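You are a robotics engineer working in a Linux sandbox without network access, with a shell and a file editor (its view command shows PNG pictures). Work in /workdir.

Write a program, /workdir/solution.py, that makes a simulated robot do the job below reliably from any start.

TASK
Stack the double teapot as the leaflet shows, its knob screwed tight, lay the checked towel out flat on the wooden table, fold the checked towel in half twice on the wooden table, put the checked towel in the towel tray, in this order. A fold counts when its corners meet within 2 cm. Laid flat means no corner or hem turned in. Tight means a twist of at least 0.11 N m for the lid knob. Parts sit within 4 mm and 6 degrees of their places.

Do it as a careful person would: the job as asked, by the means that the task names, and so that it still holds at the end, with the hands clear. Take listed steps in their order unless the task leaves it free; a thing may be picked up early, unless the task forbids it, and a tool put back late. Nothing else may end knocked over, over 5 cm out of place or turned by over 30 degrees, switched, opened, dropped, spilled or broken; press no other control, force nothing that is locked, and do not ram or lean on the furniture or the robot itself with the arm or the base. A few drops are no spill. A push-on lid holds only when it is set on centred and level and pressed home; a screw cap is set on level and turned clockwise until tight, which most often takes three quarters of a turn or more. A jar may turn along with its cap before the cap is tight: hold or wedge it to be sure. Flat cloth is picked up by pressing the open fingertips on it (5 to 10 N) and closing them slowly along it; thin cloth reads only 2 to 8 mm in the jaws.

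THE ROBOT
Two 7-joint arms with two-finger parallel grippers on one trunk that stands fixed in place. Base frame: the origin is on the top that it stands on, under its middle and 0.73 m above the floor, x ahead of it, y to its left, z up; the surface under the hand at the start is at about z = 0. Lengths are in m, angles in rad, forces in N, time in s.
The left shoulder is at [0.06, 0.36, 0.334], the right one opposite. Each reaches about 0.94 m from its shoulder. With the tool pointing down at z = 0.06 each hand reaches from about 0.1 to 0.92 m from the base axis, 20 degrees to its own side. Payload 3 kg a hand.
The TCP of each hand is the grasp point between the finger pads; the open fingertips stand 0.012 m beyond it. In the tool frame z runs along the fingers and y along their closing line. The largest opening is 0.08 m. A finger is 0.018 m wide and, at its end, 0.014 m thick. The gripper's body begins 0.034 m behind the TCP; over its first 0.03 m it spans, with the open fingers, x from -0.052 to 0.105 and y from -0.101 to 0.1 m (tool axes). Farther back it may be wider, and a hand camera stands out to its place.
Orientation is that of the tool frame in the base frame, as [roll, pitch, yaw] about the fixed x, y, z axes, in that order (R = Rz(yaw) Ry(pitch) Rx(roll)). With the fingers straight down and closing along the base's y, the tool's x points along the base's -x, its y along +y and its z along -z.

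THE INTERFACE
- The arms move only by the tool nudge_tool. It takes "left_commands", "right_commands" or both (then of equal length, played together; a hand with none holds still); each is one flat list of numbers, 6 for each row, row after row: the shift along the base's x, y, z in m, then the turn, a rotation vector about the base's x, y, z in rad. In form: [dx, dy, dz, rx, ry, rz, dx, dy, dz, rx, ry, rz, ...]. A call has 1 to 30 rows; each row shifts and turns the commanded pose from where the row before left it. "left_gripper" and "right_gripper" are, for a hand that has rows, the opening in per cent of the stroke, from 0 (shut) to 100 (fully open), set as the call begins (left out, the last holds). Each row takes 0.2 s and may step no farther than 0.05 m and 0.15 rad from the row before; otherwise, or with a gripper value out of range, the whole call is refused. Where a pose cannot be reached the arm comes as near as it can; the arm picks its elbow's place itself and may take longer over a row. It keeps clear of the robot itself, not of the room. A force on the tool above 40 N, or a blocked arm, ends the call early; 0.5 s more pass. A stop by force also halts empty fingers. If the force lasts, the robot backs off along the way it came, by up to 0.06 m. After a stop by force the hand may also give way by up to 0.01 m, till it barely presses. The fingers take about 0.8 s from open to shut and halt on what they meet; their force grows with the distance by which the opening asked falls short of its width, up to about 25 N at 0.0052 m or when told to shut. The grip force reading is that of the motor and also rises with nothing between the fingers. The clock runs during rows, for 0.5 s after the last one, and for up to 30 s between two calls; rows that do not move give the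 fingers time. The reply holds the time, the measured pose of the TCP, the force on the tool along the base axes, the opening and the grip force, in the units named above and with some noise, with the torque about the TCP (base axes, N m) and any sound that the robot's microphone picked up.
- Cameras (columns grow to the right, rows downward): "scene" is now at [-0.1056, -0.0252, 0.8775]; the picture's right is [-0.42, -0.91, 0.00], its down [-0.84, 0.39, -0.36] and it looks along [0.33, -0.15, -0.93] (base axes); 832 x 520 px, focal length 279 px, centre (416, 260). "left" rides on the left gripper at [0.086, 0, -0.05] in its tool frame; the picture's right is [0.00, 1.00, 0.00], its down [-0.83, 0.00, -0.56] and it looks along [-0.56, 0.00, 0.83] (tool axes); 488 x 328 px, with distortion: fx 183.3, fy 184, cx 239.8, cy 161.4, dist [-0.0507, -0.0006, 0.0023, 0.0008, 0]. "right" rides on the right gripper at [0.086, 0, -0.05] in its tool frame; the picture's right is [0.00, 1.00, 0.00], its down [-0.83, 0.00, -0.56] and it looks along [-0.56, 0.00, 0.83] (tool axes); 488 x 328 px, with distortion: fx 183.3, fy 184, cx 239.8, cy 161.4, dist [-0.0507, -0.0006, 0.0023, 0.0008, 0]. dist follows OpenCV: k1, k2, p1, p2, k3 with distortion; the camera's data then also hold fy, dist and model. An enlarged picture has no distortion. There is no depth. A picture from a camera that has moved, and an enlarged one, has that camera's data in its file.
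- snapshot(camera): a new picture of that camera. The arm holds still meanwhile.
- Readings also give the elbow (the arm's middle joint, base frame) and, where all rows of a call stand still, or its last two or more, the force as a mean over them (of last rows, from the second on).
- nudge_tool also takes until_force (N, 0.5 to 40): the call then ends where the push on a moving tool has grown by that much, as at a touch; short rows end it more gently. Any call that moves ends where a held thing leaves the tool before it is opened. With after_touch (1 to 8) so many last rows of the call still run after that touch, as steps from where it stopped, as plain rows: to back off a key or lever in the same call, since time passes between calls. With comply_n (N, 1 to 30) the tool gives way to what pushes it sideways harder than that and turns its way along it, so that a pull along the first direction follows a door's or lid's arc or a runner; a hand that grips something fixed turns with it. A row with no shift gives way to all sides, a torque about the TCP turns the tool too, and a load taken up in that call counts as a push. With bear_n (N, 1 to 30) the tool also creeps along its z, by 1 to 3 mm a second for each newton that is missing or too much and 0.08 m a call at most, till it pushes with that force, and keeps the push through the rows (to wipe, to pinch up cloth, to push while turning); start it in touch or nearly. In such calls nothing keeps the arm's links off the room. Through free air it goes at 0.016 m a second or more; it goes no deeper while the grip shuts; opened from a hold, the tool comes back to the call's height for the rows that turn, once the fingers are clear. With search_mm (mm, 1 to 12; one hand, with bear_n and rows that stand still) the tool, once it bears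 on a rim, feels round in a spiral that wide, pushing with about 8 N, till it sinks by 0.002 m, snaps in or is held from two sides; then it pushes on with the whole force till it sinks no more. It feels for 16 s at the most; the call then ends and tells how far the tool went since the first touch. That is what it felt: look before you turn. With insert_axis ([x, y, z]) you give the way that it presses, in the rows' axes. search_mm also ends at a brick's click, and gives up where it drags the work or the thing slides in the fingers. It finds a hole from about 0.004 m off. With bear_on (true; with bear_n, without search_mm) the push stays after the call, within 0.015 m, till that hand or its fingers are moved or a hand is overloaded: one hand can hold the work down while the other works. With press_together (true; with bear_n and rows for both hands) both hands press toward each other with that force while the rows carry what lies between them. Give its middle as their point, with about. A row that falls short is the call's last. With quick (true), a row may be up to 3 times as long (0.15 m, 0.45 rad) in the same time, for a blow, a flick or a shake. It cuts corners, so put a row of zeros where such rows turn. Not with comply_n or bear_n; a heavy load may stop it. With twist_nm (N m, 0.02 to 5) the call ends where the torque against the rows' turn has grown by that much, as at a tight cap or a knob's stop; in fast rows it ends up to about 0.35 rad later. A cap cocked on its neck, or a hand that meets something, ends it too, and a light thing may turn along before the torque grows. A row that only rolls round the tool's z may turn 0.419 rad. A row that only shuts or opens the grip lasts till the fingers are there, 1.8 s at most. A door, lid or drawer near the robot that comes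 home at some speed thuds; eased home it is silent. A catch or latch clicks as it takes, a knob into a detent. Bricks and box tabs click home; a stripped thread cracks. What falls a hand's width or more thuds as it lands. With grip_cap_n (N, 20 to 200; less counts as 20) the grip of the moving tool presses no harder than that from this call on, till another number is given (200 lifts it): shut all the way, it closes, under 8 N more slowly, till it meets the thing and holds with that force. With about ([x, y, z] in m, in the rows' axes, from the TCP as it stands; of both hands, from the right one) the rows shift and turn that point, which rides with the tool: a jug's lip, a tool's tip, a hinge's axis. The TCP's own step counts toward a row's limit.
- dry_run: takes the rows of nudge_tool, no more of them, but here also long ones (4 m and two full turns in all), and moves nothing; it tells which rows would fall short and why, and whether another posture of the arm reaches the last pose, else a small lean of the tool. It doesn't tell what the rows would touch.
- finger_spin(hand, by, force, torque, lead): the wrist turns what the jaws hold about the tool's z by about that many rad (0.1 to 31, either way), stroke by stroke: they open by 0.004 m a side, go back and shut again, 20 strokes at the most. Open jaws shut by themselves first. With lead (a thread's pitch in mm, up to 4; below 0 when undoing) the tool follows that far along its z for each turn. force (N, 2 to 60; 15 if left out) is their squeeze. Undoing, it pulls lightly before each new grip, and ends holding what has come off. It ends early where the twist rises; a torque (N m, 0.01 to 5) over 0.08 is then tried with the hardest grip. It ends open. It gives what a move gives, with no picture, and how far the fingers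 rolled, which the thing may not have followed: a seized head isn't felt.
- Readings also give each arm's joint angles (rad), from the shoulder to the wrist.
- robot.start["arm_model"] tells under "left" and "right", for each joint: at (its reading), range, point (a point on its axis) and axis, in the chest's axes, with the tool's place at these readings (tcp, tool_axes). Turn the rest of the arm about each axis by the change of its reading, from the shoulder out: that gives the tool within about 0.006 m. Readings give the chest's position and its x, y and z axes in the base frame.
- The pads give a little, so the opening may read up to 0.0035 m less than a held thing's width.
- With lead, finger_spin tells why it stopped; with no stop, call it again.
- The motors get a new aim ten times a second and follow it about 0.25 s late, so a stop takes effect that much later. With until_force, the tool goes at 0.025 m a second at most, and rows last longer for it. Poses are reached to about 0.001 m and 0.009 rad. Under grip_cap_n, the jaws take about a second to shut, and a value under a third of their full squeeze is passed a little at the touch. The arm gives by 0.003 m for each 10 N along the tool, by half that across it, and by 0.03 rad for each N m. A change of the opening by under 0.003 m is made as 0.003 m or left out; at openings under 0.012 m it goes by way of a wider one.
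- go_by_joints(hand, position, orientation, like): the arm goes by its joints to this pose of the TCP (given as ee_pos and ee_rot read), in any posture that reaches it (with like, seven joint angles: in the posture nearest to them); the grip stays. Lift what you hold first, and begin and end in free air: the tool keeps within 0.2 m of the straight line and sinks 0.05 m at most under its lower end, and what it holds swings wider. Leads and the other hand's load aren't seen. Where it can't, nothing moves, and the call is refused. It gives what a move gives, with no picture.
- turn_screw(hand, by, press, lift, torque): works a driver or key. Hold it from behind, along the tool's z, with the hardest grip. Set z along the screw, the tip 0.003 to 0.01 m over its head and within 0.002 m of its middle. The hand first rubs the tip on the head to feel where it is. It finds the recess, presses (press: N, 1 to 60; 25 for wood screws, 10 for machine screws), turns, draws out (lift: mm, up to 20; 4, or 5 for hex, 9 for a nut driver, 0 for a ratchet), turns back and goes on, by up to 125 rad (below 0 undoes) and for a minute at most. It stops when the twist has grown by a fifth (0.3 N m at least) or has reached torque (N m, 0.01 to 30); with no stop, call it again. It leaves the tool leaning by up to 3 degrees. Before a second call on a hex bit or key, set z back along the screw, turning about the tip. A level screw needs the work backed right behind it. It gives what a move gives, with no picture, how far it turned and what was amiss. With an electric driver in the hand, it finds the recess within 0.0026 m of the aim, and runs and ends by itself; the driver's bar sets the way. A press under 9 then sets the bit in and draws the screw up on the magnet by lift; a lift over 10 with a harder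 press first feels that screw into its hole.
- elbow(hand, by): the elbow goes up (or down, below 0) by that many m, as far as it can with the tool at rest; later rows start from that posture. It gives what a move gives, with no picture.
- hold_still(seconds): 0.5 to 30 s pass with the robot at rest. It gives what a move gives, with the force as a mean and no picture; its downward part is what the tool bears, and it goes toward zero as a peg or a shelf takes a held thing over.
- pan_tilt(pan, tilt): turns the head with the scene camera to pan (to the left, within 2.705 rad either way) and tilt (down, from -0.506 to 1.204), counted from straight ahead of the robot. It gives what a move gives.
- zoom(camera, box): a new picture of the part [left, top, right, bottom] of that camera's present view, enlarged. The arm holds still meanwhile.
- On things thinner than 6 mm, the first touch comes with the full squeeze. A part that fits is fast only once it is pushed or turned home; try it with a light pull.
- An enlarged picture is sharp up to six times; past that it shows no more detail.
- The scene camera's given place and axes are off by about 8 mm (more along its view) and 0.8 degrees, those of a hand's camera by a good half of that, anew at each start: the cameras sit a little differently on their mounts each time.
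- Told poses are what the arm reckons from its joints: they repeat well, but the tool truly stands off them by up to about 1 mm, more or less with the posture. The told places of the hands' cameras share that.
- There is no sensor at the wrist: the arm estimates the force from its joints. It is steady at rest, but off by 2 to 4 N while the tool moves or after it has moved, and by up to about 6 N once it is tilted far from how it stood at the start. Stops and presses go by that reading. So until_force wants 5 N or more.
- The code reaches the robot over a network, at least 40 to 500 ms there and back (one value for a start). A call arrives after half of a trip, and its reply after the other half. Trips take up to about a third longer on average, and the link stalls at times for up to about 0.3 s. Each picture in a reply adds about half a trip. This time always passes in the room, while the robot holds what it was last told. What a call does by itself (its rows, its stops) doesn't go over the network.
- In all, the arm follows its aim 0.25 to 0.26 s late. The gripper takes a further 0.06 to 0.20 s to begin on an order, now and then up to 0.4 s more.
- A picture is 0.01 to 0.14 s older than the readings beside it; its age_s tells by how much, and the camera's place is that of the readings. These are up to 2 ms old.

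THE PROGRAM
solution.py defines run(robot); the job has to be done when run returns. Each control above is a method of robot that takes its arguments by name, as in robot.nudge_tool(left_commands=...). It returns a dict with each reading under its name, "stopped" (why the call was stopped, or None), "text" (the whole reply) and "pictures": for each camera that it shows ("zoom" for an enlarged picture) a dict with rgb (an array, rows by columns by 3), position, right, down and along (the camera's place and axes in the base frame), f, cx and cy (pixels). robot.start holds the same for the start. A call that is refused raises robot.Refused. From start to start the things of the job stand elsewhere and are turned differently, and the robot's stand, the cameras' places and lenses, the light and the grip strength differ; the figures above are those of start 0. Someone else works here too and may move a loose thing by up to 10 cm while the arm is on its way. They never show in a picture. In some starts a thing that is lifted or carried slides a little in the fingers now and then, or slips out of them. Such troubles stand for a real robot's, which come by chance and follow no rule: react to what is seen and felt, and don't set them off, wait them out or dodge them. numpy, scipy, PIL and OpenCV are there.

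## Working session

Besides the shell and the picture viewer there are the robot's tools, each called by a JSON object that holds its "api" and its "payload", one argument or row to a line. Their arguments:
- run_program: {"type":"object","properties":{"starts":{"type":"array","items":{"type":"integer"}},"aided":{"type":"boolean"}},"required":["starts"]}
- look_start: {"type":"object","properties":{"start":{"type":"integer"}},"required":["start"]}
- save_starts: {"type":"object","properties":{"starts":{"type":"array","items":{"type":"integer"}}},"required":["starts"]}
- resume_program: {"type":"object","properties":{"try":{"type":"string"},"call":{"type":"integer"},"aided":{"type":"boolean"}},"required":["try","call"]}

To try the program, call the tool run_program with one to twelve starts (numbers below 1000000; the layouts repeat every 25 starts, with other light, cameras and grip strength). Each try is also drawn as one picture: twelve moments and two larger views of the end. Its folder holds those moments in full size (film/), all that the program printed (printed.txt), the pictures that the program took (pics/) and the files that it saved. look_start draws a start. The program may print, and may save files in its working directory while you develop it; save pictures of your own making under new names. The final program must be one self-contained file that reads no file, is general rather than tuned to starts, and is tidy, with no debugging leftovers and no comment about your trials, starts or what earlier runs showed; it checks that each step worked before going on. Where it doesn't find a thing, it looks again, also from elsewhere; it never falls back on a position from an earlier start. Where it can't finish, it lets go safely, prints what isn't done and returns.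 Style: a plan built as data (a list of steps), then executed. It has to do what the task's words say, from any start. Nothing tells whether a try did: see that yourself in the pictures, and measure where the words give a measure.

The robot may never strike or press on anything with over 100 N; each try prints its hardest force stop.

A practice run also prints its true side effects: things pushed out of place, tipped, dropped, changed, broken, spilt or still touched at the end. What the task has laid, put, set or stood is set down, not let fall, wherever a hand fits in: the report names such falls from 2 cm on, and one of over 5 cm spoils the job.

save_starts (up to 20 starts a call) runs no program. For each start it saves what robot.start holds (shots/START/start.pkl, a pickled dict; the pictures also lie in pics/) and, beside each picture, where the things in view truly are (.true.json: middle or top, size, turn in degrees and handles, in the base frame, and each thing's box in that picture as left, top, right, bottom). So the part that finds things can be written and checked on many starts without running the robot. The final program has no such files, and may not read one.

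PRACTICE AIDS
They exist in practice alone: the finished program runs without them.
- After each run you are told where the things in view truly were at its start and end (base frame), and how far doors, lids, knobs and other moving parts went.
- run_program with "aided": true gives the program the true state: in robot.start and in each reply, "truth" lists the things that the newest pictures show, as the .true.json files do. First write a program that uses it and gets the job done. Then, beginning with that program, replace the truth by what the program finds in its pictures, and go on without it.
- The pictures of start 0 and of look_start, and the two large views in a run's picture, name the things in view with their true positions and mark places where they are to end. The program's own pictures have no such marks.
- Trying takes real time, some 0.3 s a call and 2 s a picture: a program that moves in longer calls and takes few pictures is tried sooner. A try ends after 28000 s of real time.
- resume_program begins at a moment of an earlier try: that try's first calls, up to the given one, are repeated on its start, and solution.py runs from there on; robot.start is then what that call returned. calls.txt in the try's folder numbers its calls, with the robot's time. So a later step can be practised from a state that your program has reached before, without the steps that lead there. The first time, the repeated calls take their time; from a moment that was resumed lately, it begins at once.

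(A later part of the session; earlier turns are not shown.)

{"api": "run_program", "payload": {
  "starts": [0,1,3,5,6,9,17,22,15,18,23,2],
  "aided": true
}}

```text
start 0: the program ran to its end; ended at 96 s after 44 calls; force stops 0; side effects: none; picture: runs/119_start0/film.png
truly, at the start (base frame, m): enamel kettle middle [0.559, -0.315, 0.06], turned 45.0 degrees; enamel teapot middle [0.643, -0.446, 0.05], turned 45.0 degrees; tea strainer middle [0.757, -0.478, 0.028], turned 127.0 degrees; teapot lid middle [0.852, -0.378, 0.02], turned 0.0 degrees; knob collar middle [0.612, -0.112, 0.004], turned 166.0 degrees; lid knob middle [0.751, -0.333, 0.02], turned -158.0 degrees; checked towel middle [0.356, -0.076, 0.01], its own corners [[0.54, -0.034, 0.001], [0.321, 0.109, 0.019], [0.355, -0.083, 0.014], [0.387, -0.279, 0.002]], 59% lying open; wooden table top [0.265, -0.251, 0.0], turned 135.0 degrees; towel tray top [0.182, 0.142, 0.004], turned 123.0 degrees; teapot leaflet middle [0.471, -0.629, 0.133], turned 139.0 degrees; drying board middle [0.622, -0.339, 0.005], turned 135.0 degrees
truly, at the end (base frame, m): enamel kettle middle [0.559, -0.315, 0.06], turned 45.0 degrees; enamel teapot middle [0.643, -0.446, 0.05], turned 45.0 degrees; tea strainer middle [0.757, -0.478, 0.028], turned 127.0 degrees; teapot lid middle [0.852, -0.378, 0.02], turned 0.0 degrees; knob collar middle [0.612, -0.112, 0.004], turned 166.0 degrees; lid knob middle [0.751, -0.333, 0.02], turned -158.0 degrees; checked towel middle [0.431, -0.046, 0.002], its own corners [[0.253, -0.003, 0.002], [0.259, -0.01, 0.004], [0.463, -0.217, 0.004], [0.464, -0.206, 0.001]], 51% lying open; wooden table top [0.265, -0.251, 0.0], turned 135.0 degrees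; towel tray top [0.182, 0.142, 0.004], turned 123.0 degrees

start 1: the program ran to its end; ended at 155 s after 77 calls; force stops 1, the hardest at 40 N; side effects: none; picture: runs/119_start1/film.png
truly, at the start (base frame, m): enamel kettle middle [0.594, -0.351, 0.06], turned 45.0 degrees; enamel teapot middle [0.713, -0.506, 0.05], turned -25.0 degrees; tea strainer middle [0.798, -0.398, 0.038], turned -105.0 degrees; teapot lid middle [0.673, -0.174, 0.03], turned -22.0 degrees; knob collar middle [0.882, -0.442, 0.004], turned 75.0 degrees; lid knob middle [0.779, -0.221, 0.01], turned 25.0 degrees; checked towel middle [0.381, -0.181, 0.01], its own corners [[0.566, -0.15, 0.001], [0.346, 0.016, 0.001], [0.379, -0.189, 0.013], [0.4, -0.386, 0.002]], 60% lying open; wooden table top [0.301, -0.286, 0.0], turned 135.0 degrees; towel tray top [0.246, 0.097, 0.004], turned 139.0 degrees; teapot leaflet middle [0.485, -0.632, 0.133], turned 126.0 degrees; drying board middle [0.658, -0.375, 0.005], turned 135.0 degrees
truly, at the end (base frame, m): enamel kettle middle [0.594, -0.351, 0.06], turned 45.0 degrees; enamel teapot middle [0.713, -0.506, 0.05], turned -25.0 degrees; tea strainer middle [0.798, -0.398, 0.038], turned -105.0 degrees; teapot lid middle [0.673, -0.174, 0.03], turned -22.0 degrees; knob collar middle [0.882, -0.442, 0.004], turned 75.0 degrees; lid knob middle [0.779, -0.221, 0.01], turned 25.0 degrees; checked towel middle [0.464, -0.081, 0.002], its own corners [[0.285, -0.037, 0.003], [0.294, -0.044, 0.006], [0.498, -0.252, 0.002], [0.499, -0.24, 0.002]], 52% lying open; wooden table top [0.301, -0.286, 0.0], turned 135.0 degrees; towel tray top [0.245, 0.099, 0.004], turned 139.0 degrees; towel tray middle [0.245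, 0.099, 0.015], turned 139.0 degrees

start 3: the program ran to its end; ended at 214 s after 105 calls; force stops 0; side effects: none; picture: runs/119_start3/film.png
truly, at the start (base frame, m): enamel kettle middle [0.605, -0.349, 0.06], turned 44.0 degrees; enamel teapot middle [0.751, -0.553, 0.04], turned -140.0 degrees; tea strainer middle [0.862, -0.429, 0.028], turned 155.0 degrees; teapot lid middle [0.804, -0.262, 0.026], turned -2.0 degrees; knob collar middle [0.852, -0.325, 0.011], turned -171.0 degrees; lid knob middle [0.54, -0.245, 0.01], turned -37.0 degrees; checked towel middle [0.377, -0.12, 0.01], its own corners [[0.563, -0.093, 0.001], [0.346, 0.078, 0.001], [0.375, -0.127, 0.012], [0.392, -0.325, 0.002]], 60% lying open; wooden table top [0.301, -0.286, 0.0], turned 135.0 degrees; towel tray top [0.204, 0.082, 0.004], turned 136.0 degrees; teapot leaflet middle [0.462, -0.656, 0.133], turned 127.0 degrees
truly, at the end (base frame, m): enamel kettle middle [0.605, -0.349, 0.06], turned 44.0 degrees; enamel teapot middle [0.751, -0.553, 0.04], turned -140.0 degrees; tea strainer middle [0.862, -0.429, 0.028], turned 155.0 degrees; teapot lid middle [0.804, -0.262, 0.026], turned -2.0 degrees; knob collar middle [0.852, -0.325, 0.011], turned -171.0 degrees; lid knob middle [0.541, -0.246, 0.01], turned -38.0 degrees; checked towel middle [0.453, -0.069, 0.004], its own corners [[0.442, -0.183, 0.02], [0.46, -0.181, 0.002], [0.448, -0.189, 0.001], [0.427, -0.178, 0.005]], 28% lying open; wooden table top [0.301, -0.286, 0.0], turned 135.0 degrees; towel tray top [0.204, 0.082, 0.004], turned 136.0 degrees; towel tray middle [0.204, 0.082, 0.015], turned 136.0 degrees

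start 5: the program ran to its end; ended at 220 s after 106 calls; force stops 1, the hardest at 40 N; side effects: none; picture: runs/119_start5/film.png
truly, at the start (base frame, m): enamel kettle middle [0.559, -0.315, 0.06], turned 45.0 degrees; enamel teapot middle [0.733, -0.476, 0.045], turned 49.0 degrees; tea strainer middle [0.85, -0.352, 0.032], turned -153.0 degrees; teapot lid middle [0.762, -0.23, 0.026], turned 89.0 degrees; knob collar middle [0.516, -0.124, 0.004], turned 52.0 degrees; lid knob middle [0.677, -0.117, 0.01], turned -78.0 degrees; checked towel middle [0.387, -0.03, 0.01], its own corners [[0.573, -0.005, 0.001], [0.36, 0.169, 0.001], [0.385, -0.038, 0.012], [0.399, -0.235, 0.002]], 60% lying open; wooden table top [0.265, -0.251, 0.0], turned 135.0 degrees; towel tray top [0.156, 0.129, 0.004], turned 133.0 degrees; teapot leaflet middle [0.49, -0.661, 0.133], turned 138.0 degrees; drying board middle [0.622, -0.339, 0.005], turned 135.0 degrees
truly, at the end (base frame, m): enamel kettle middle [0.559, -0.315, 0.06], turned 45.0 degrees; enamel teapot middle [0.733, -0.476, 0.045], turned 49.0 degrees; tea strainer middle [0.85, -0.352, 0.032], turned -153.0 degrees; teapot lid middle [0.762, -0.23, 0.026], turned 89.0 degrees; knob collar middle [0.516, -0.124, 0.004], turned 52.0 degrees; lid knob middle [0.677, -0.117, 0.01], turned -78.0 degrees; checked towel middle [0.42, -0.037, 0.004], its own corners [[0.383, -0.141, 0.009], [0.39, -0.151, 0.005], [0.388, -0.155, 0.001], [0.394, -0.144, 0.001]], 28% lying open; wooden table top [0.265, -0.251, 0.0], turned 135.0 degrees; towel tray top [0.156, 0.129, 0.004], turned 133.0 degrees; towel tray middle [0.156, 0.129, 0.015], turned 133.0 degrees

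start 6: the program ran to its end; ended at 222 s after 107 calls; force stops 2, the hardest at 40 N; side effects: none; picture: runs/119_start6/film.png
truly, at the start (base frame, m): enamel kettle middle [0.559, -0.315, 0.06], turned 45.0 degrees; enamel teapot middle [0.746, -0.462, 0.045], turned 141.0 degrees; tea strainer middle [0.779, -0.324, 0.038], turned -160.0 degrees; teapot lid middle [0.716, -0.271, 0.03], turned 135.0 degrees; knob collar middle [0.638, -0.092, 0.004], turned 46.0 degrees; lid knob middle [0.743, -0.208, 0.01], turned -8.0 degrees; checked towel middle [0.325, -0.135, 0.01], its own corners [[0.512, -0.127, 0.001], [0.317, 0.065, 0.001], [0.323, -0.143, 0.013], [0.317, -0.34, 0.002]], 60% lying open; wooden table top [0.265, -0.251, 0.0], turned 135.0 degrees; towel tray top [0.171, 0.154, 0.004], turned 120.0 degrees; teapot leaflet middle [0.456, -0.608, 0.133], turned 137.0 degrees; drying board middle [0.622, -0.339, 0.005], turned 135.0 degrees
truly, at the end (base frame, m): enamel kettle middle [0.559, -0.315, 0.06], turned 45.0 degrees; enamel teapot middle [0.746, -0.462, 0.045], turned 141.0 degrees; tea strainer middle [0.779, -0.324, 0.038], turned -160.0 degrees; teapot lid middle [0.716, -0.271, 0.03], turned 135.0 degrees; knob collar middle [0.638, -0.092, 0.004], turned 46.0 degrees; lid knob middle [0.743, -0.208, 0.01], turned -8.0 degrees; checked towel middle [0.432, -0.037, 0.005], its own corners [[0.418, -0.153, 0.011], [0.424, -0.151, 0.003], [0.403, -0.154, 0.001], [0.402, -0.143, 0.001]], 28% lying open; wooden table top [0.265, -0.251, 0.0], turned 135.0 degrees; towel tray top [0.171, 0.154, 0.004], turned 120.0 degrees

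start 9: the program ran to its end; ended at 38 s after 20 calls; force stops 0; side effects: none; picture: runs/119_start9/film.png
truly, at the start (base frame, m): enamel kettle middle [0.523, -0.28, 0.06], turned 45.0 degrees; enamel teapot middle [0.608, -0.411, 0.05], turned 45.0 degrees; tea strainer middle [0.743, -0.435, 0.028], turned 123.0 degrees; teapot lid middle [0.653, -0.172, 0.03], turned -129.0 degrees; knob collar middle [0.801, -0.359, 0.004], turned 76.0 degrees; lid knob middle [0.719, -0.314, 0.02], turned 67.0 degrees; checked towel middle [0.354, -0.063, 0.01], its own corners [[0.539, -0.028, 0.001], [0.317, 0.134, 0.001], [0.353, -0.07, 0.013], [0.375, -0.267, 0.002]], 59% lying open; wooden table top [0.23, -0.216, 0.0], turned 135.0 degrees; towel tray top [0.164, 0.176, 0.004], turned 123.0 degrees; teapot leaflet middle [0.409, -0.563, 0.133], turned 140.0 degrees; drying board middle [0.587, -0.304, 0.005], turned 135.0 degrees
truly, at the end (base frame, m): enamel kettle middle [0.523, -0.28, 0.06], turned 45.0 degrees; enamel teapot middle [0.608, -0.411, 0.05], turned 45.0 degrees; tea strainer middle [0.743, -0.435, 0.028], turned 123.0 degrees; teapot lid middle [0.653, -0.172, 0.03], turned -129.0 degrees; knob collar middle [0.801, -0.359, 0.004], turned 76.0 degrees; lid knob middle [0.719, -0.314, 0.02], turned 67.0 degrees; checked towel middle [0.354, -0.063, 0.01], its own corners [[0.539, -0.028, 0.001], [0.317, 0.134, 0.001], [0.353, -0.07, 0.013], [0.375, -0.267, 0.002]], 59% lying open; wooden table top [0.23, -0.216, 0.0], turned 135.0 degrees; towel tray top [0.164, 0.176, 0.004], turned 123.0 degrees; towel tray middle [0.164, 0.176, 0.015], turned 123.0 degrees; drying board middle [0.587, -0.304, 0.005], turned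 135.0 degrees

start 17: the program ran to its end; ended at 39 s after 20 calls; force stops 0; side effects: none; picture: runs/119_start17/film.png
truly, at the start (base frame, m): enamel kettle middle [0.559, -0.315, 0.06], turned 45.0 degrees; enamel teapot middle [0.643, -0.446, 0.05], turned 45.0 degrees; tea strainer middle [0.81, -0.436, 0.028], turned 46.0 degrees; teapot lid middle [0.711, -0.206, 0.03], turned -113.0 degrees; knob collar middle [0.843, -0.371, 0.004], turned -67.0 degrees; lid knob middle [0.615, -0.077, 0.01], turned 43.0 degrees; checked towel middle [0.365, -0.117, 0.01], its own corners [[0.553, -0.107, 0.001], [0.354, 0.083, 0.001], [0.363, -0.124, 0.013], [0.361, -0.322, 0.002]], 59% lying open; wooden table top [0.265, -0.251, 0.0], turned 135.0 degrees; towel tray top [0.168, 0.143, 0.004], turned 126.0 degrees; teapot leaflet middle [0.456, -0.652, 0.133], turned 125.0 degrees; drying board middle [0.622, -0.339, 0.005], turned 135.0 degrees
truly, at the end (base frame, m): enamel kettle middle [0.559, -0.315, 0.06], turned 45.0 degrees; enamel teapot middle [0.643, -0.446, 0.05], turned 45.0 degrees; tea strainer middle [0.81, -0.436, 0.028], turned 46.0 degrees; teapot lid middle [0.711, -0.206, 0.03], turned -113.0 degrees; knob collar middle [0.843, -0.371, 0.004], turned -67.0 degrees; lid knob middle [0.615, -0.077, 0.01], turned 43.0 degrees; checked towel middle [0.365, -0.117, 0.01], its own corners [[0.553, -0.107, 0.001], [0.354, 0.083, 0.001], [0.363, -0.124, 0.013], [0.361, -0.322, 0.002]], 59% lying open; wooden table top [0.265, -0.251, 0.0], turned 135.0 degrees; towel tray top [0.168, 0.143, 0.004], turned 126.0 degrees; drying board middle [0.622, -0.339, 0.005], turned 135.0 degrees; teapot leaflet middle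 [0.456, -0.652, 0.133], turned 125.0 degrees

start 22: the program ran to its end; ended at 12 s after 8 calls; force stops 0; side effects: none; picture: runs/119_start22/film.png
truly, at the start (base frame, m): enamel kettle middle [0.57, -0.386, 0.06], turned 46.0 degrees; enamel teapot middle [0.658, -0.515, 0.05], turned 46.0 degrees; tea strainer middle [0.864, -0.374, 0.028], turned 30.0 degrees; teapot lid middle [0.727, -0.338, 0.03], turned 136.0 degrees; knob collar middle [0.816, -0.602, 0.004], turned 1.0 degrees; lid knob middle [0.605, -0.183, 0.01], turned 104.0 degrees; checked towel middle [0.352, -0.211, 0.01], its own corners [[0.537, -0.18, 0.001], [0.318, -0.013, 0.001], [0.351, -0.219, 0.013], [0.37, -0.415, 0.002]], 60% lying open; wooden table top [0.265, -0.322, 0.0], turned 135.0 degrees; towel tray top [0.175, 0.12, 0.004], turned 137.0 degrees; teapot leaflet middle [0.481, -0.71, 0.133], turned 143.0 degrees
truly, at the end (base frame, m): enamel kettle middle [0.57, -0.386, 0.06], turned 46.0 degrees; enamel teapot middle [0.658, -0.515, 0.05], turned 46.0 degrees; tea strainer middle [0.864, -0.374, 0.028], turned 30.0 degrees; teapot lid middle [0.727, -0.338, 0.03], turned 136.0 degrees; knob collar middle [0.816, -0.602, 0.004], turned 1.0 degrees; lid knob middle [0.605, -0.183, 0.01], turned 104.0 degrees; checked towel middle [0.352, -0.211, 0.01], its own corners [[0.537, -0.18, 0.001], [0.318, -0.013, 0.001], [0.351, -0.219, 0.013], [0.37, -0.415, 0.002]], 60% lying open; wooden table top [0.265, -0.322, 0.0], turned 135.0 degrees; towel tray top [0.175, 0.12, 0.004], turned 137.0 degrees

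start 15: the program ran to its end; ended at 257 s after 119 calls; force stops 1, the hardest at 40 N; side effects: none; picture: runs/119_start15/film.png
truly, at the start (base frame, m): enamel kettle middle [0.558, -0.316, 0.06], turned 45.0 degrees; enamel teapot middle [0.643, -0.446, 0.05], turned 45.0 degrees; tea strainer middle [0.787, -0.465, 0.028], turned 79.0 degrees; teapot lid middle [0.863, -0.323, 0.021], turned -40.0 degrees; knob collar middle [0.723, -0.301, 0.014], turned -117.0 degrees; lid knob middle [0.848, -0.405, 0.01], turned 138.0 degrees; checked towel middle [0.343, -0.125, 0.01], its own corners [[0.531, -0.137, 0.001], [0.357, 0.075, 0.001], [0.34, -0.132, 0.013], [0.314, -0.327, 0.002]], 60% lying open; wooden table top [0.265, -0.251, 0.0], turned 135.0 degrees; towel tray top [0.172, 0.162, 0.004], turned 152.0 degrees; drying board middle [0.622, -0.339, 0.005], turned 135.0 degrees; teapot leaflet middle [0.463, -0.623, 0.133], turned 127.0 degrees
truly, at the end (base frame, m): enamel kettle middle [0.558, -0.316, 0.06], turned 45.0 degrees; enamel teapot middle [0.643, -0.446, 0.05], turned 45.0 degrees; tea strainer middle [0.787, -0.465, 0.028], turned 79.0 degrees; teapot lid middle [0.863, -0.323, 0.021], turned -40.0 degrees; knob collar middle [0.723, -0.301, 0.014], turned -117.0 degrees; lid knob middle [0.848, -0.405, 0.01], turned 138.0 degrees; checked towel middle [0.417, -0.033, 0.005], its own corners [[0.391, -0.137, 0.013], [0.396, -0.14, 0.008], [0.404, -0.159, 0.001], [0.402, -0.148, 0.001]], 29% lying open; wooden table top [0.265, -0.251, 0.0], turned 135.0 degrees; towel tray top [0.172, 0.162, 0.004], turned 152.0 degrees

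start 18: the program ran to its end; ended at 260 s after 144 calls; force stops 2, the hardest at 40 N; side effects: none; picture: runs/119_start18/film.png
truly, at the start (base frame, m): enamel kettle middle [0.581, -0.327, 0.06], turned 43.0 degrees; enamel teapot middle [0.721, -0.509, 0.046], turned 53.0 degrees; tea strainer middle [0.894, -0.39, 0.026], turned -139.0 degrees; teapot lid middle [0.791, -0.29, 0.03], turned 123.0 degrees; knob collar middle [0.739, -0.226, 0.014], turned -129.0 degrees; lid knob middle [0.657, -0.149, 0.02], turned 137.0 degrees; checked towel middle [0.37, -0.15, 0.01], its own corners [[0.557, -0.157, 0.001], [0.377, 0.05, 0.001], [0.367, -0.157, 0.013], [0.346, -0.354, 0.002]], 59% lying open; wooden table top [0.265, -0.251, 0.0], turned 135.0 degrees; towel tray top [0.134, 0.155, 0.004], turned 132.0 degrees; drying board middle [0.645, -0.353, 0.005], turned 133.0 degrees; teapot leaflet middle [0.49, -0.67, 0.133], turned 124.0 degrees
truly, at the end (base frame, m): enamel kettle middle [0.581, -0.327, 0.06], turned 43.0 degrees; enamel teapot middle [0.721, -0.509, 0.046], turned 53.0 degrees; tea strainer middle [0.894, -0.39, 0.026], turned -139.0 degrees; teapot lid middle [0.791, -0.29, 0.03], turned 123.0 degrees; knob collar middle [0.739, -0.226, 0.014], turned -129.0 degrees; lid knob middle [0.657, -0.149, 0.02], turned 137.0 degrees; checked towel middle [0.45, -0.058, 0.005], its own corners [[0.436, -0.167, 0.016], [0.427, -0.162, 0.007], [0.442, -0.181, 0.001], [0.431, -0.161, 0.001]], 27% lying open; wooden table top [0.265, -0.251, 0.0], turned 135.0 degrees; towel tray top [0.134, 0.155, 0.004], turned 132.0 degrees

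start 23: the program ran to its end; ended at 218 s after 118 calls; force stops 1, the hardest at 40 N; side effects: none; picture: runs/119_start23/film.png
truly, at the start (base frame, m): enamel kettle middle [0.559, -0.315, 0.06], turned 45.0 degrees; enamel teapot middle [0.67, -0.473, 0.05], turned 134.0 degrees; tea strainer middle [0.779, -0.373, 0.038], turned -96.0 degrees; teapot lid middle [0.716, -0.271, 0.03], turned 135.0 degrees; knob collar middle [0.849, -0.328, 0.009], turned 47.0 degrees; lid knob middle [0.605, -0.122, 0.01], turned -45.0 degrees; checked towel middle [0.322, -0.095, 0.01], its own corners [[0.51, -0.102, 0.001], [0.33, 0.105, 0.002], [0.319, -0.102, 0.013], [0.298, -0.298, 0.002]], 58% lying open; wooden table top [0.265, -0.251, 0.0], turned 135.0 degrees; towel tray top [0.154, 0.147, 0.004], turned 129.0 degrees; teapot leaflet middle [0.408, -0.585, 0.133], turned 136.0 degrees; drying board middle [0.622, -0.339, 0.005], turned 135.0 degrees
truly, at the end (base frame, m): enamel kettle middle [0.559, -0.315, 0.06], turned 45.0 degrees; enamel teapot middle [0.67, -0.473, 0.05], turned 134.0 degrees; tea strainer middle [0.779, -0.373, 0.038], turned -96.0 degrees; teapot lid middle [0.716, -0.271, 0.03], turned 135.0 degrees; knob collar middle [0.849, -0.328, 0.009], turned 47.0 degrees; lid knob middle [0.605, -0.122, 0.01], turned -45.0 degrees; checked towel middle [0.415, -0.042, 0.005], its own corners [[0.364, -0.138, 0.009], [0.37, -0.142, 0.009], [0.385, -0.161, 0.001], [0.399, -0.151, 0.001]], 28% lying open; wooden table top [0.265, -0.251, 0.0], turned 135.0 degrees; towel tray top [0.154, 0.147, 0.004], turned 129.0 degrees; towel tray middle [0.154, 0.147, 0.015], turned 129.0 degrees

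start 2: the program ran to its end; ended at 149 s after 60 calls; force stops 0; side effects: none; picture: runs/119_start2/film.png
truly, at the start (base frame, m): enamel kettle middle [0.396, -0.524, 0.06], turned 0.0 degrees; enamel teapot middle [0.364, -0.676, 0.05], turned 0.0 degrees; tea strainer middle [0.519, -0.755, 0.032], turned 6.0 degrees; teapot lid middle [0.598, -0.668, 0.026], turned 81.0 degrees; knob collar middle [0.569, -0.51, 0.014], turned -161.0 degrees; lid knob middle [0.58, -0.424, 0.01], turned 43.0 degrees; checked towel middle [0.437, -0.214, 0.01], its own corners [[0.56, -0.356, 0.001], [0.588, -0.083, 0.001], [0.429, -0.217, 0.013], [0.272, -0.336, 0.002]], 59% lying open; wooden table top [0.21, -0.265, 0.0], turned 90.0 degrees; towel tray top [0.352, 0.113, 0.004], turned 65.0 degrees; teapot leaflet middle [0.09, -0.705, 0.133], turned 93.0 degrees; towel tray middle [0.352, 0.113, 0.015], turned 65.0 degrees
truly, at the end (base frame, m): enamel kettle middle [0.396, -0.524, 0.06], turned 0.0 degrees; enamel teapot middle [0.364, -0.676, 0.05], turned 0.0 degrees; tea strainer middle [0.519, -0.755, 0.032], turned 6.0 degrees; teapot lid middle [0.598, -0.668, 0.026], turned 81.0 degrees; knob collar middle [0.569, -0.51, 0.014], turned -161.0 degrees; lid knob middle [0.58, -0.424, 0.01], turned 43.0 degrees; checked towel middle [0.473, -0.24, 0.002], its own corners [[0.384, -0.083, 0.001], [0.376, -0.093, 0.003], [0.373, -0.384, 0.002], [0.388, -0.376, 0.002]], 53% lying open; wooden table top [0.21, -0.265, 0.0], turned 90.0 degrees; towel tray top [0.352, 0.113, 0.004], turned 65.0 degrees
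```

```bash
cd /workdir; dev/f3 119 held end free+ ironed look+; grep -h TROUBLE runs/119*/log.txt; C=6 dev/last 1 0.55 119
```

```text
0; look 300/300 -300,3,2|-291,2,4|-7,8,1 t17
1; look 303/303 -303,2,3|-291,3,5|-8,9,2 t17
2; look 301/301 -301,11,1|-291,3,3|-8,15,2 t18
3; held -2,-9,0|-8,-9,29 g3.5; tcp -70,17; free 33/33 -9,-1,20|3,14,2|-21,-8,5 t20; ironed 34/34; look 33/33 -8,0,20|3,14,2|-23,-7,5 t20
5; held 0,-14,-12|-1,-14,-6 g4.8; tcp -72,18; free 17/15 -14,6,9|-2,4,5|-4,11,1 t22; ironed 17/15; look 17/15 -14,6,9|-2,4,5|-4,12,1 t23
6; held -1,-12,-6|-6,1,16 g8.1; tcp -72,18; free 23/23 10,13,12|13,17,3|-8,6,1 t21; ironed 23/23; look 23/23 10,11,11|13,17,3|-8,7,1 t20
9; look 405/405 102,161,1|-170,119,1|155,-124,2 t34
15; held -2,-13,-3|-13,-6,25 g3.5; tcp -70,20; free 29/26 -25,7,14|-19,8,9|-8,6,1 t23; ironed 28/25; look 28/26 -25,6,13|-19,8,8|-9,6,1 t26
17; look 405/405 122,146,1|-153,140,1|139,-141,2 t33
18; held -2,-14,-9|-2,-10,-5 g4.7; tcp -73,18; free 38/27 -22,16,27|-24,6,10|-23,6,1 t29; ironed 37/26; look 25/24 -14,6,16|-24,3,7|-22,6,1 t25
22; look 405/405 104,159,1|-169,122,1|152,-125,2 t34
23; held -1,-8,-5|-1,-13,3 g3.7; tcp -75,16; free 29/27 -23,10,11|-20,9,10|4,16,1 t28; ironed 29/27; look 38/37 -31,1,9|-24,3,9|3,17,1 t27
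96 TROUBLE fold once | the towel is not neatly folded once c25-44
28 TROUBLE lay | stopped in row 1 (right hand): the force on the tool passed its limit at 40 N (the reading c0-12
150 TROUBLE fold again | the fingers met something above the towel c63-73
14 TROUBLE lay | the towel is no longer where it was c0-6
33 TROUBLE lay | the towel is no longer where it was c10-16
78 TROUBLE lay | the towel is not lying flat c12-39
148 TROUBLE fold once | the towel is not neatly folded once c41-60
8 TROUBLE lay | the towel's hem is out of reach c0-5
12 TROUBLE lay | the towel's hem is out of reach c5-8
12 TROUBLE lay | the towel is no longer where it was c0-6
32 TROUBLE lay | the towel is no longer where it was c10-16
```

View /workdir/pics/m0.png

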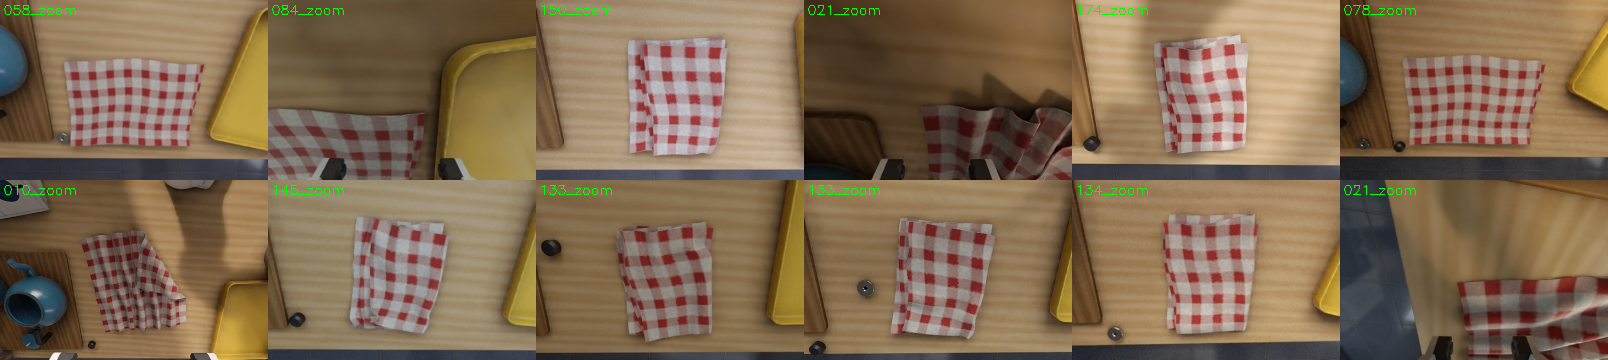

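```bash
cd /workdir && ./sm 119 | cut -c1-700; cat src/c_view.py
```

```text
0: pinch l 2.6 r 2.8; see .1126 [292 392 287 390] mis 15 c25 o1.0 t0.007 z [1 1]; pinch l 2.8 r 2.8; see .0596 [301 195 342 199] mis 35 c44 F1 [-9,1,-2] [-7,8,-3]; !! fold once | is not neatly folded once c25-44; 
1: !! lay | stopped in row 1 (right hand): the force on the tool passed its limit at 40 N (the reading c0-12; pinch l 2.4 r 2.4; see .1143 [288 396 292 398] mis 14 c44 o1.0 t0.007 z [1 1]; pinch l 3.2 r 2.4; see .0600 [303 204 303 198] mis 8 c63 F1 [-11,-1,-2] [-8,9,0]; !! fold again | the fingers met something above c63-73; 
15: pinch l 2.8 r 3.0; see .1134 [288 389 286 397] mis 16 c38 o1.0 t0.007 z [1 1]; pinch l 2.8 r 2.8; see .0599 [304 203 303 198] mis 10 c57 F1 [-14,-1,-2] [-10,6,0]; call 68 in row 1 (left hand): the held thing left the tool; the commanded pose i [] [0.2923, -0.022, 0.014]; scoop l 3.7 r 3.5; see .0329 [157 202 163 203] mis 6 c119 F2 28 [[-29,0,13],[-23,2,8],[-4,-6,1],[-13,0,1]] z26; 
17: !! lay | is no longer where it was c0-6; !! lay | is no longer where it was c10-16; 
18: pinch l 2.7 r 2.3; see .1128 [293 392 274 392] mis 15 c39 o0.98 t0.009 z [1 1]; !! lay | is not lying flat c12-39; see .1127 [292 391 273 395] mis 15 c42 o0.98 t0.009 z [1 1]; pinch l 3.1 r 3.1; see .1140 [293 395 280 401] mis 16 c64 o0.99 t0.014 z [4 1]; pinch l 2.7 r 2.7; see .0594 [300 199 304 202] mis 8 c83 F1 [-10,-3,-4] [-25,7,6]; scoop l 4.3 r 4.7; see .0314 [154 192 157 188] mis 12 c144 F2 24 [[6,5,16],[-4,2,7],[20,-1,1],[-2,6,1]] z25; 
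2: slide [-86,-22,0] [-10,39,0]; slide [-19,-12,0] [0,0,0]; pinch l 2.3 r 2.7; see .1137 [291 391 292 393] mis 13 c41 o1.0 t0.006 z [1 1]; pinch l 2.7 r 2.7; see .0603 [296 204 308 200] mis 16 c60 F1 [-10,8,-2] [-8,15,0]; !! fold once | is not neatly folded once c41-60; 
22: !! lay | the towel's hem is out of reach c0-5; !! lay | the towel's hem is out of reach c5-8; 
23: pinch l 3.0 r 2.6; see .1131 [288 392 290 391] mis 13 c38 o1.0 t0.007 z [1 1]; pinch l 3.0 r 3.3; see .0588 [304 183 299 196] mis 11 c57 F1 [-12,-1,-1] [-10,7,0]; scoop l 4.4 r 3.7; see .0311 [133 195 151 208] mis 21 c118 F2 38 [[-27,-8,9],[-20,-7,9],[4,-10,1],[7,7,1]] z27; 
3: pinch l 3.1 r 2.7; see .1125 [291 391 291 391] mis 15 c25 o1.0 t0.01 z [1 1]; pinch l 2.7 r 2.7; see .0596 [320 177 305 196] mis 13 c44 F1 [-24,3,-2] [-23,-8,-2]; scoop l 4.7 r 3.5; see .0308 [158 177 161 193] mis 21 c105 F2 33 [[2,-1,20],[14,13,2],[11,-1,1],[-12,-8,5]] z20; 
5: pinch l 2.7 r 2.9; see .1138 [289 394 292 391] mis 11 c25 o0.99 t0.01 z [1 1]; pinch l 2.7 r 2.8; see .0594 [298 203 309 198] mis 8 c44 F1 [-8,2,-2] [-4,11,-1]; scoop l 5.0 r 4.8; see .0307 [146 206 159 202] mis 7 c106 F2 16 [[-18,0,9],[-6,-2,5],[-5,-6,1],[-8,6,1]] z23; 
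6: pinch l 2.6 r 2.6; see .1144 [288 395 294 395] mis 14 c26 o1.0 t0.007 z [1 1]; pinch l 3.0 r 2.6; see .0595 [303 204 303 199] mis 18 c45 F1 [-13,-1,-2] [-8,6,1]; scoop l 4.4 r 8.1; see .0307 [139 195 156 215] mis 19 c107 F2 23 [[3,2,11],[6,8,3],[-7,-9,1],[-16,-2,1]] z20; 
9: !! lay | is no longer where it was c0-6; !! lay | is no longer where it was c10-16; 
# ---------------------------------------------------------------- cameras

HAND_CAMERA = Pose(np.array([0.086, 0.0, -0.05]), np.array([[0, -0.8275, -0.5615], [1, 0, 0], [0, -0.5615, 0.8275]]))
DIRECTIONS = 8


def hand_pixels(tool, points):
    """Where points fall in the plain picture of a hand camera."""
    local = carry(inverse(compose(tool, HAND_CAMERA)), points)
    xy = local[:, :2] / np.maximum(local[:, 2:], 1e-3)
    return 183.6 * xy * (1 - 0.05 * np.minimum((xy ** 2).sum(1, keepdims=True), 3)) + [240, 162]


def sample(image, pixels, outside=0.0):
    """Interpolated values of an image at an array of pixel positions."""
    flat = pixels.reshape(-1, 2)
    padded = np.zeros(((len(flat) // 512 + 1) * 512, 2), np.float32)
    padded[:len(flat)] = np.clip(flat, -9, 9999)
    values = cv2.remap(image, padded.reshape(-1, 512, 2), None, cv2.INTER_LINEAR, borderValue=(outside,) * 4)
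    return values.reshape((-1,) + image.shape[2:])[:len(flat)].reshape(pixels.shape[:-1] + image.shape[2:])


def disc(radius):
    return cv2.getStructuringElement(cv2.MORPH_ELLIPSE, (2 * int(radius) + 1,) * 2)


def hues(rgb):
    """Red and blue against green, as logarithms."""
    log = np.log(cv2.GaussianBlur(np.asarray(rgb, np.float32), (0, 0), 0.7) + 2)
    return log[..., ::2] - log[..., 1:2]


def wood_hue(rgb):
    """The hue of the table in this light: the commonest warm one."""
    values = hues(rgb).reshape(-1, 2)
    wood = np.array([0.24, -0.4])
    for reach in (0.25, 0.15, 0.08, 0.08):
        wood = np.median(np.vstack([values[norm(values - wood) < reach], wood]), axis=0)
    return wood


def colour_classes(rgb, wood):
    red, blue = np.moveaxis(hues(rgb) - wood, -1, 0)
    cool = blue > 0.16 - 0.15 * np.clip(red, -0.4, 0)
    grey = cool & (red > -0.42) & (red < 0.05)
    wooden = ~cool & (blue > -0.5) & (red > -0.2) & (red < 0.4)
    level = rgb.mean(2) / np.median(rgb.mean(2)[wooden] if wooden.any() else rgb)
    reddish = (red > 0.2) & (blue > 0.15)
    white = np.median(blue[reddish]) if reddish.sum() > 30 else 0.37
    cloth = (blue > 0.6 * white) & (blue < white + 0.1 + 0.2 * np.maximum(red, 0)) & (red > -0.5 * white - 0.09) & (level > 0.2)
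    cloth |= (red > 0.2) & (blue > 0.22 * white) & (blue < white + 0.3) & (level > 0.15)
    classes = dict(wood=wooden, cool=cool, grey=grey, dark=grey & (level < 0.85), light=grey & (level > 0.6), blue=cool & (red < -0.42),
                   yellow=(blue <= -0.5) & (red < 0.18), cloth=cloth, check=cloth & (blue > 0.8 * white) & (red > 0.13 - 0.5 * white))
    return {name: mask.astype(np.float32) for name, mask in classes.items()}


class View:
    """An enlarged picture with its camera, corrected by the measured error of the camera's mount."""

    def __init__(self, picture, mount, wood):
        self.told = Pose(np.array(picture["position"]), Rotation.from_matrix(
            np.column_stack([picture[key] for key in ("right", "down", "along")])).as_matrix())
        self.f, self.centre = picture["f"], np.array([picture["cx"], picture["cy"]]) - 0.5
        self.rgb = cv2.GaussianBlur(np.asarray(picture["rgb"], np.float32), (0, 0), 0.9)
        self.clear = np.zeros(self.rgb.shape[:2], np.float32)
        self.clear[3:-3, 3:-3] = 1
        level = cv2.GaussianBlur(self.rgb.mean(2), (0, 0), 3)[..., None] + 0.2 * np.median(self.rgb) + 3
        self.slopes = [cv2.Sobel(self.rgb, -1, *order, scale=0.125) / level for order in ((1, 0), (0, 1))]
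        self.colours, self.spreads = colour_classes(self.rgb, wood), {}
        self.remount(mount)

    def remount(self, mount):
        self.camera = compose(self.told, Pose(mount[:3], turn(mount[3:])))
        return self

    def project(self, points):
        local = (points - self.camera.p) @ self.camera.R
        return self.f * local[..., :2] / np.maximum(local[..., 2:], 1e-3) + self.centre

    def scale(self, point):
        """Pixels to the metre at a point."""
        return self.f / max((point - self.camera.p) @ self.camera.R[:, 2], 1e-3)

    def on_plane(self, pixels, z):
        rays = np.concatenate([(pixels - self.centre) / self.f, np.ones(pixels.shape[:-1] + (1,))], -1) @ self.camera.R.T
        return self.camera.p + rays * (z - self.camera.p[2]) / np.minimum(rays[..., 2:], -1e-3)

    def sees(self, points):
        return sample(self.clear, self.project(points)) > 0.5

    def hide(self, points, margin=2):
        """Leaves out the part of the picture that a convex body covers."""
        hull = cv2.convexHull(np.clip(self.project(points), -9999, 9999).round().astype(np.int32))
        cv2.fillConvexPoly(self.clear, hull, 0)
        cv2.polylines(self.clear, [hull], True, 0, 2 * margin)

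    def paint(self, colour, points):
        """At which of the points a colour shows."""
        return sample(self.colours[colour] * self.clear, self.project(points)) > 0.5

    def edge(self, dx, dy, normals):
        """From 0 to 1: how clearly slopes make an edge across the normals."""
        across = ((dx * normals[..., :1] + dy * normals[..., 1:]) ** 2).mean(-1)
        total = (dx ** 2 + dy ** 2).mean(-1) + 1e-9
        return (across / total) ** 4 * across / (across + 0.035 ** 2), np.sqrt(across)

    def spread(self, reach):
        """For each direction, the clearest edge within reach of each pixel."""
        if reach not in self.spreads:
            normals = heading(np.arange(DIRECTIONS) * np.pi / DIRECTIONS)[:, :2].astype(np.float32)
            self.spreads[reach] = np.array([cv2.dilate(self.edge(*self.slopes, n)[0], disc(reach)) for n in normals])
        return self.spreads[reach]

    def match(self, pixels, normals, reach):
        """For points of a contour: the edge that each belongs to, and how clear that is."""
        steps = np.linspace(-reach - 1, reach + 1, 2 * int(reach + 1) * 2 + 1)
        probes = pixels[:, None] + steps[:, None] * normals[:, None]
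        clarity, height = self.edge(*(sample(s, probes) for s in self.slopes), normals[:, None])
        before, here, after = height[:, :-2], height[:, 1:-1], height[:, 2:]
        merit = clarity[:, 1:-1] * np.sqrt(here) * ((here >= before) & (here > after)) / (1 + 2 * (steps[1:-1] / reach) ** 2)
        best = np.arange(len(pixels)), merit.argmax(1)
        fine = 0.5 * (before - after)[best] / np.minimum((before + after - 2 * here)[best], -1e-9)
        offset = steps[1:-1][best[1]] + np.clip(fine, -0.5, 0.5) * (steps[1] - steps[0])
        return pixels + offset[:, None] * normals, clarity[:, 1:-1][best] * (merit[best] > 0)


def hand_boxes(gap):
    """The hand as boxes (low and high corners) in the tool's frame; the fingers come first."""
    fingers = [((-wide, gap / 2, back), (wide, gap / 2 + thick, front))
               for wide, thick, back, front in ((0.009, 0.016, -0.01, 0.012), (0.011, 0.027, -0.034, -0.01))]
    fingers += [((low[0], -high[1], low[2]), (high[0], -low[1], high[2])) for low, high in fingers]
    return np.array(fingers + [((-0.027, -0.101, -0.11), (0.027, 0.101, -0.034)), ((-0.052, -0.02, -0.11), (0, 0.02, -0.034)),
                               ((0, -0.025, -0.11), (0.112, 0.025, -0.034)), ((-0.046, -0.046, -0.2), (0.046, 0.046, -0.11))])


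def box(low, high):
    return np.array(list(itertools.product(*zip(low, high))))


def look(arm, points=None):
    """An enlarged picture of the points, or of all in sight, by the arm's camera."""
    pixels = np.array([[0, 0], [488, 328]]) if points is None else np.clip(hand_pixels(arm.pose, points), 0, [488, 328])
    middle, size = (pixels.min(0) + pixels.max(0)) / 2, np.ptp(pixels, axis=0)
    half = np.array([244, 164]) * np.clip(max(size / [488, 328]), 1 / 6, 1)
    middle = np.clip(middle, half, [488, 328] - half)
    frame = [int(round(v)) for v in np.r_[middle - half, middle + half]]
    picture = arm.rig.call("zoom", camera=arm.name, box=frame)["pictures"]["zoom"]
    if arm.wood is None:
        arm.wood = wood_hue(picture["rgb"])
    view = View(picture, arm.mount, arm.wood)
    for low, high in hand_boxes(arm.gap)[:4]:
        view.hide(carry(arm.pose, box(low, high)), 4)
    return view
```

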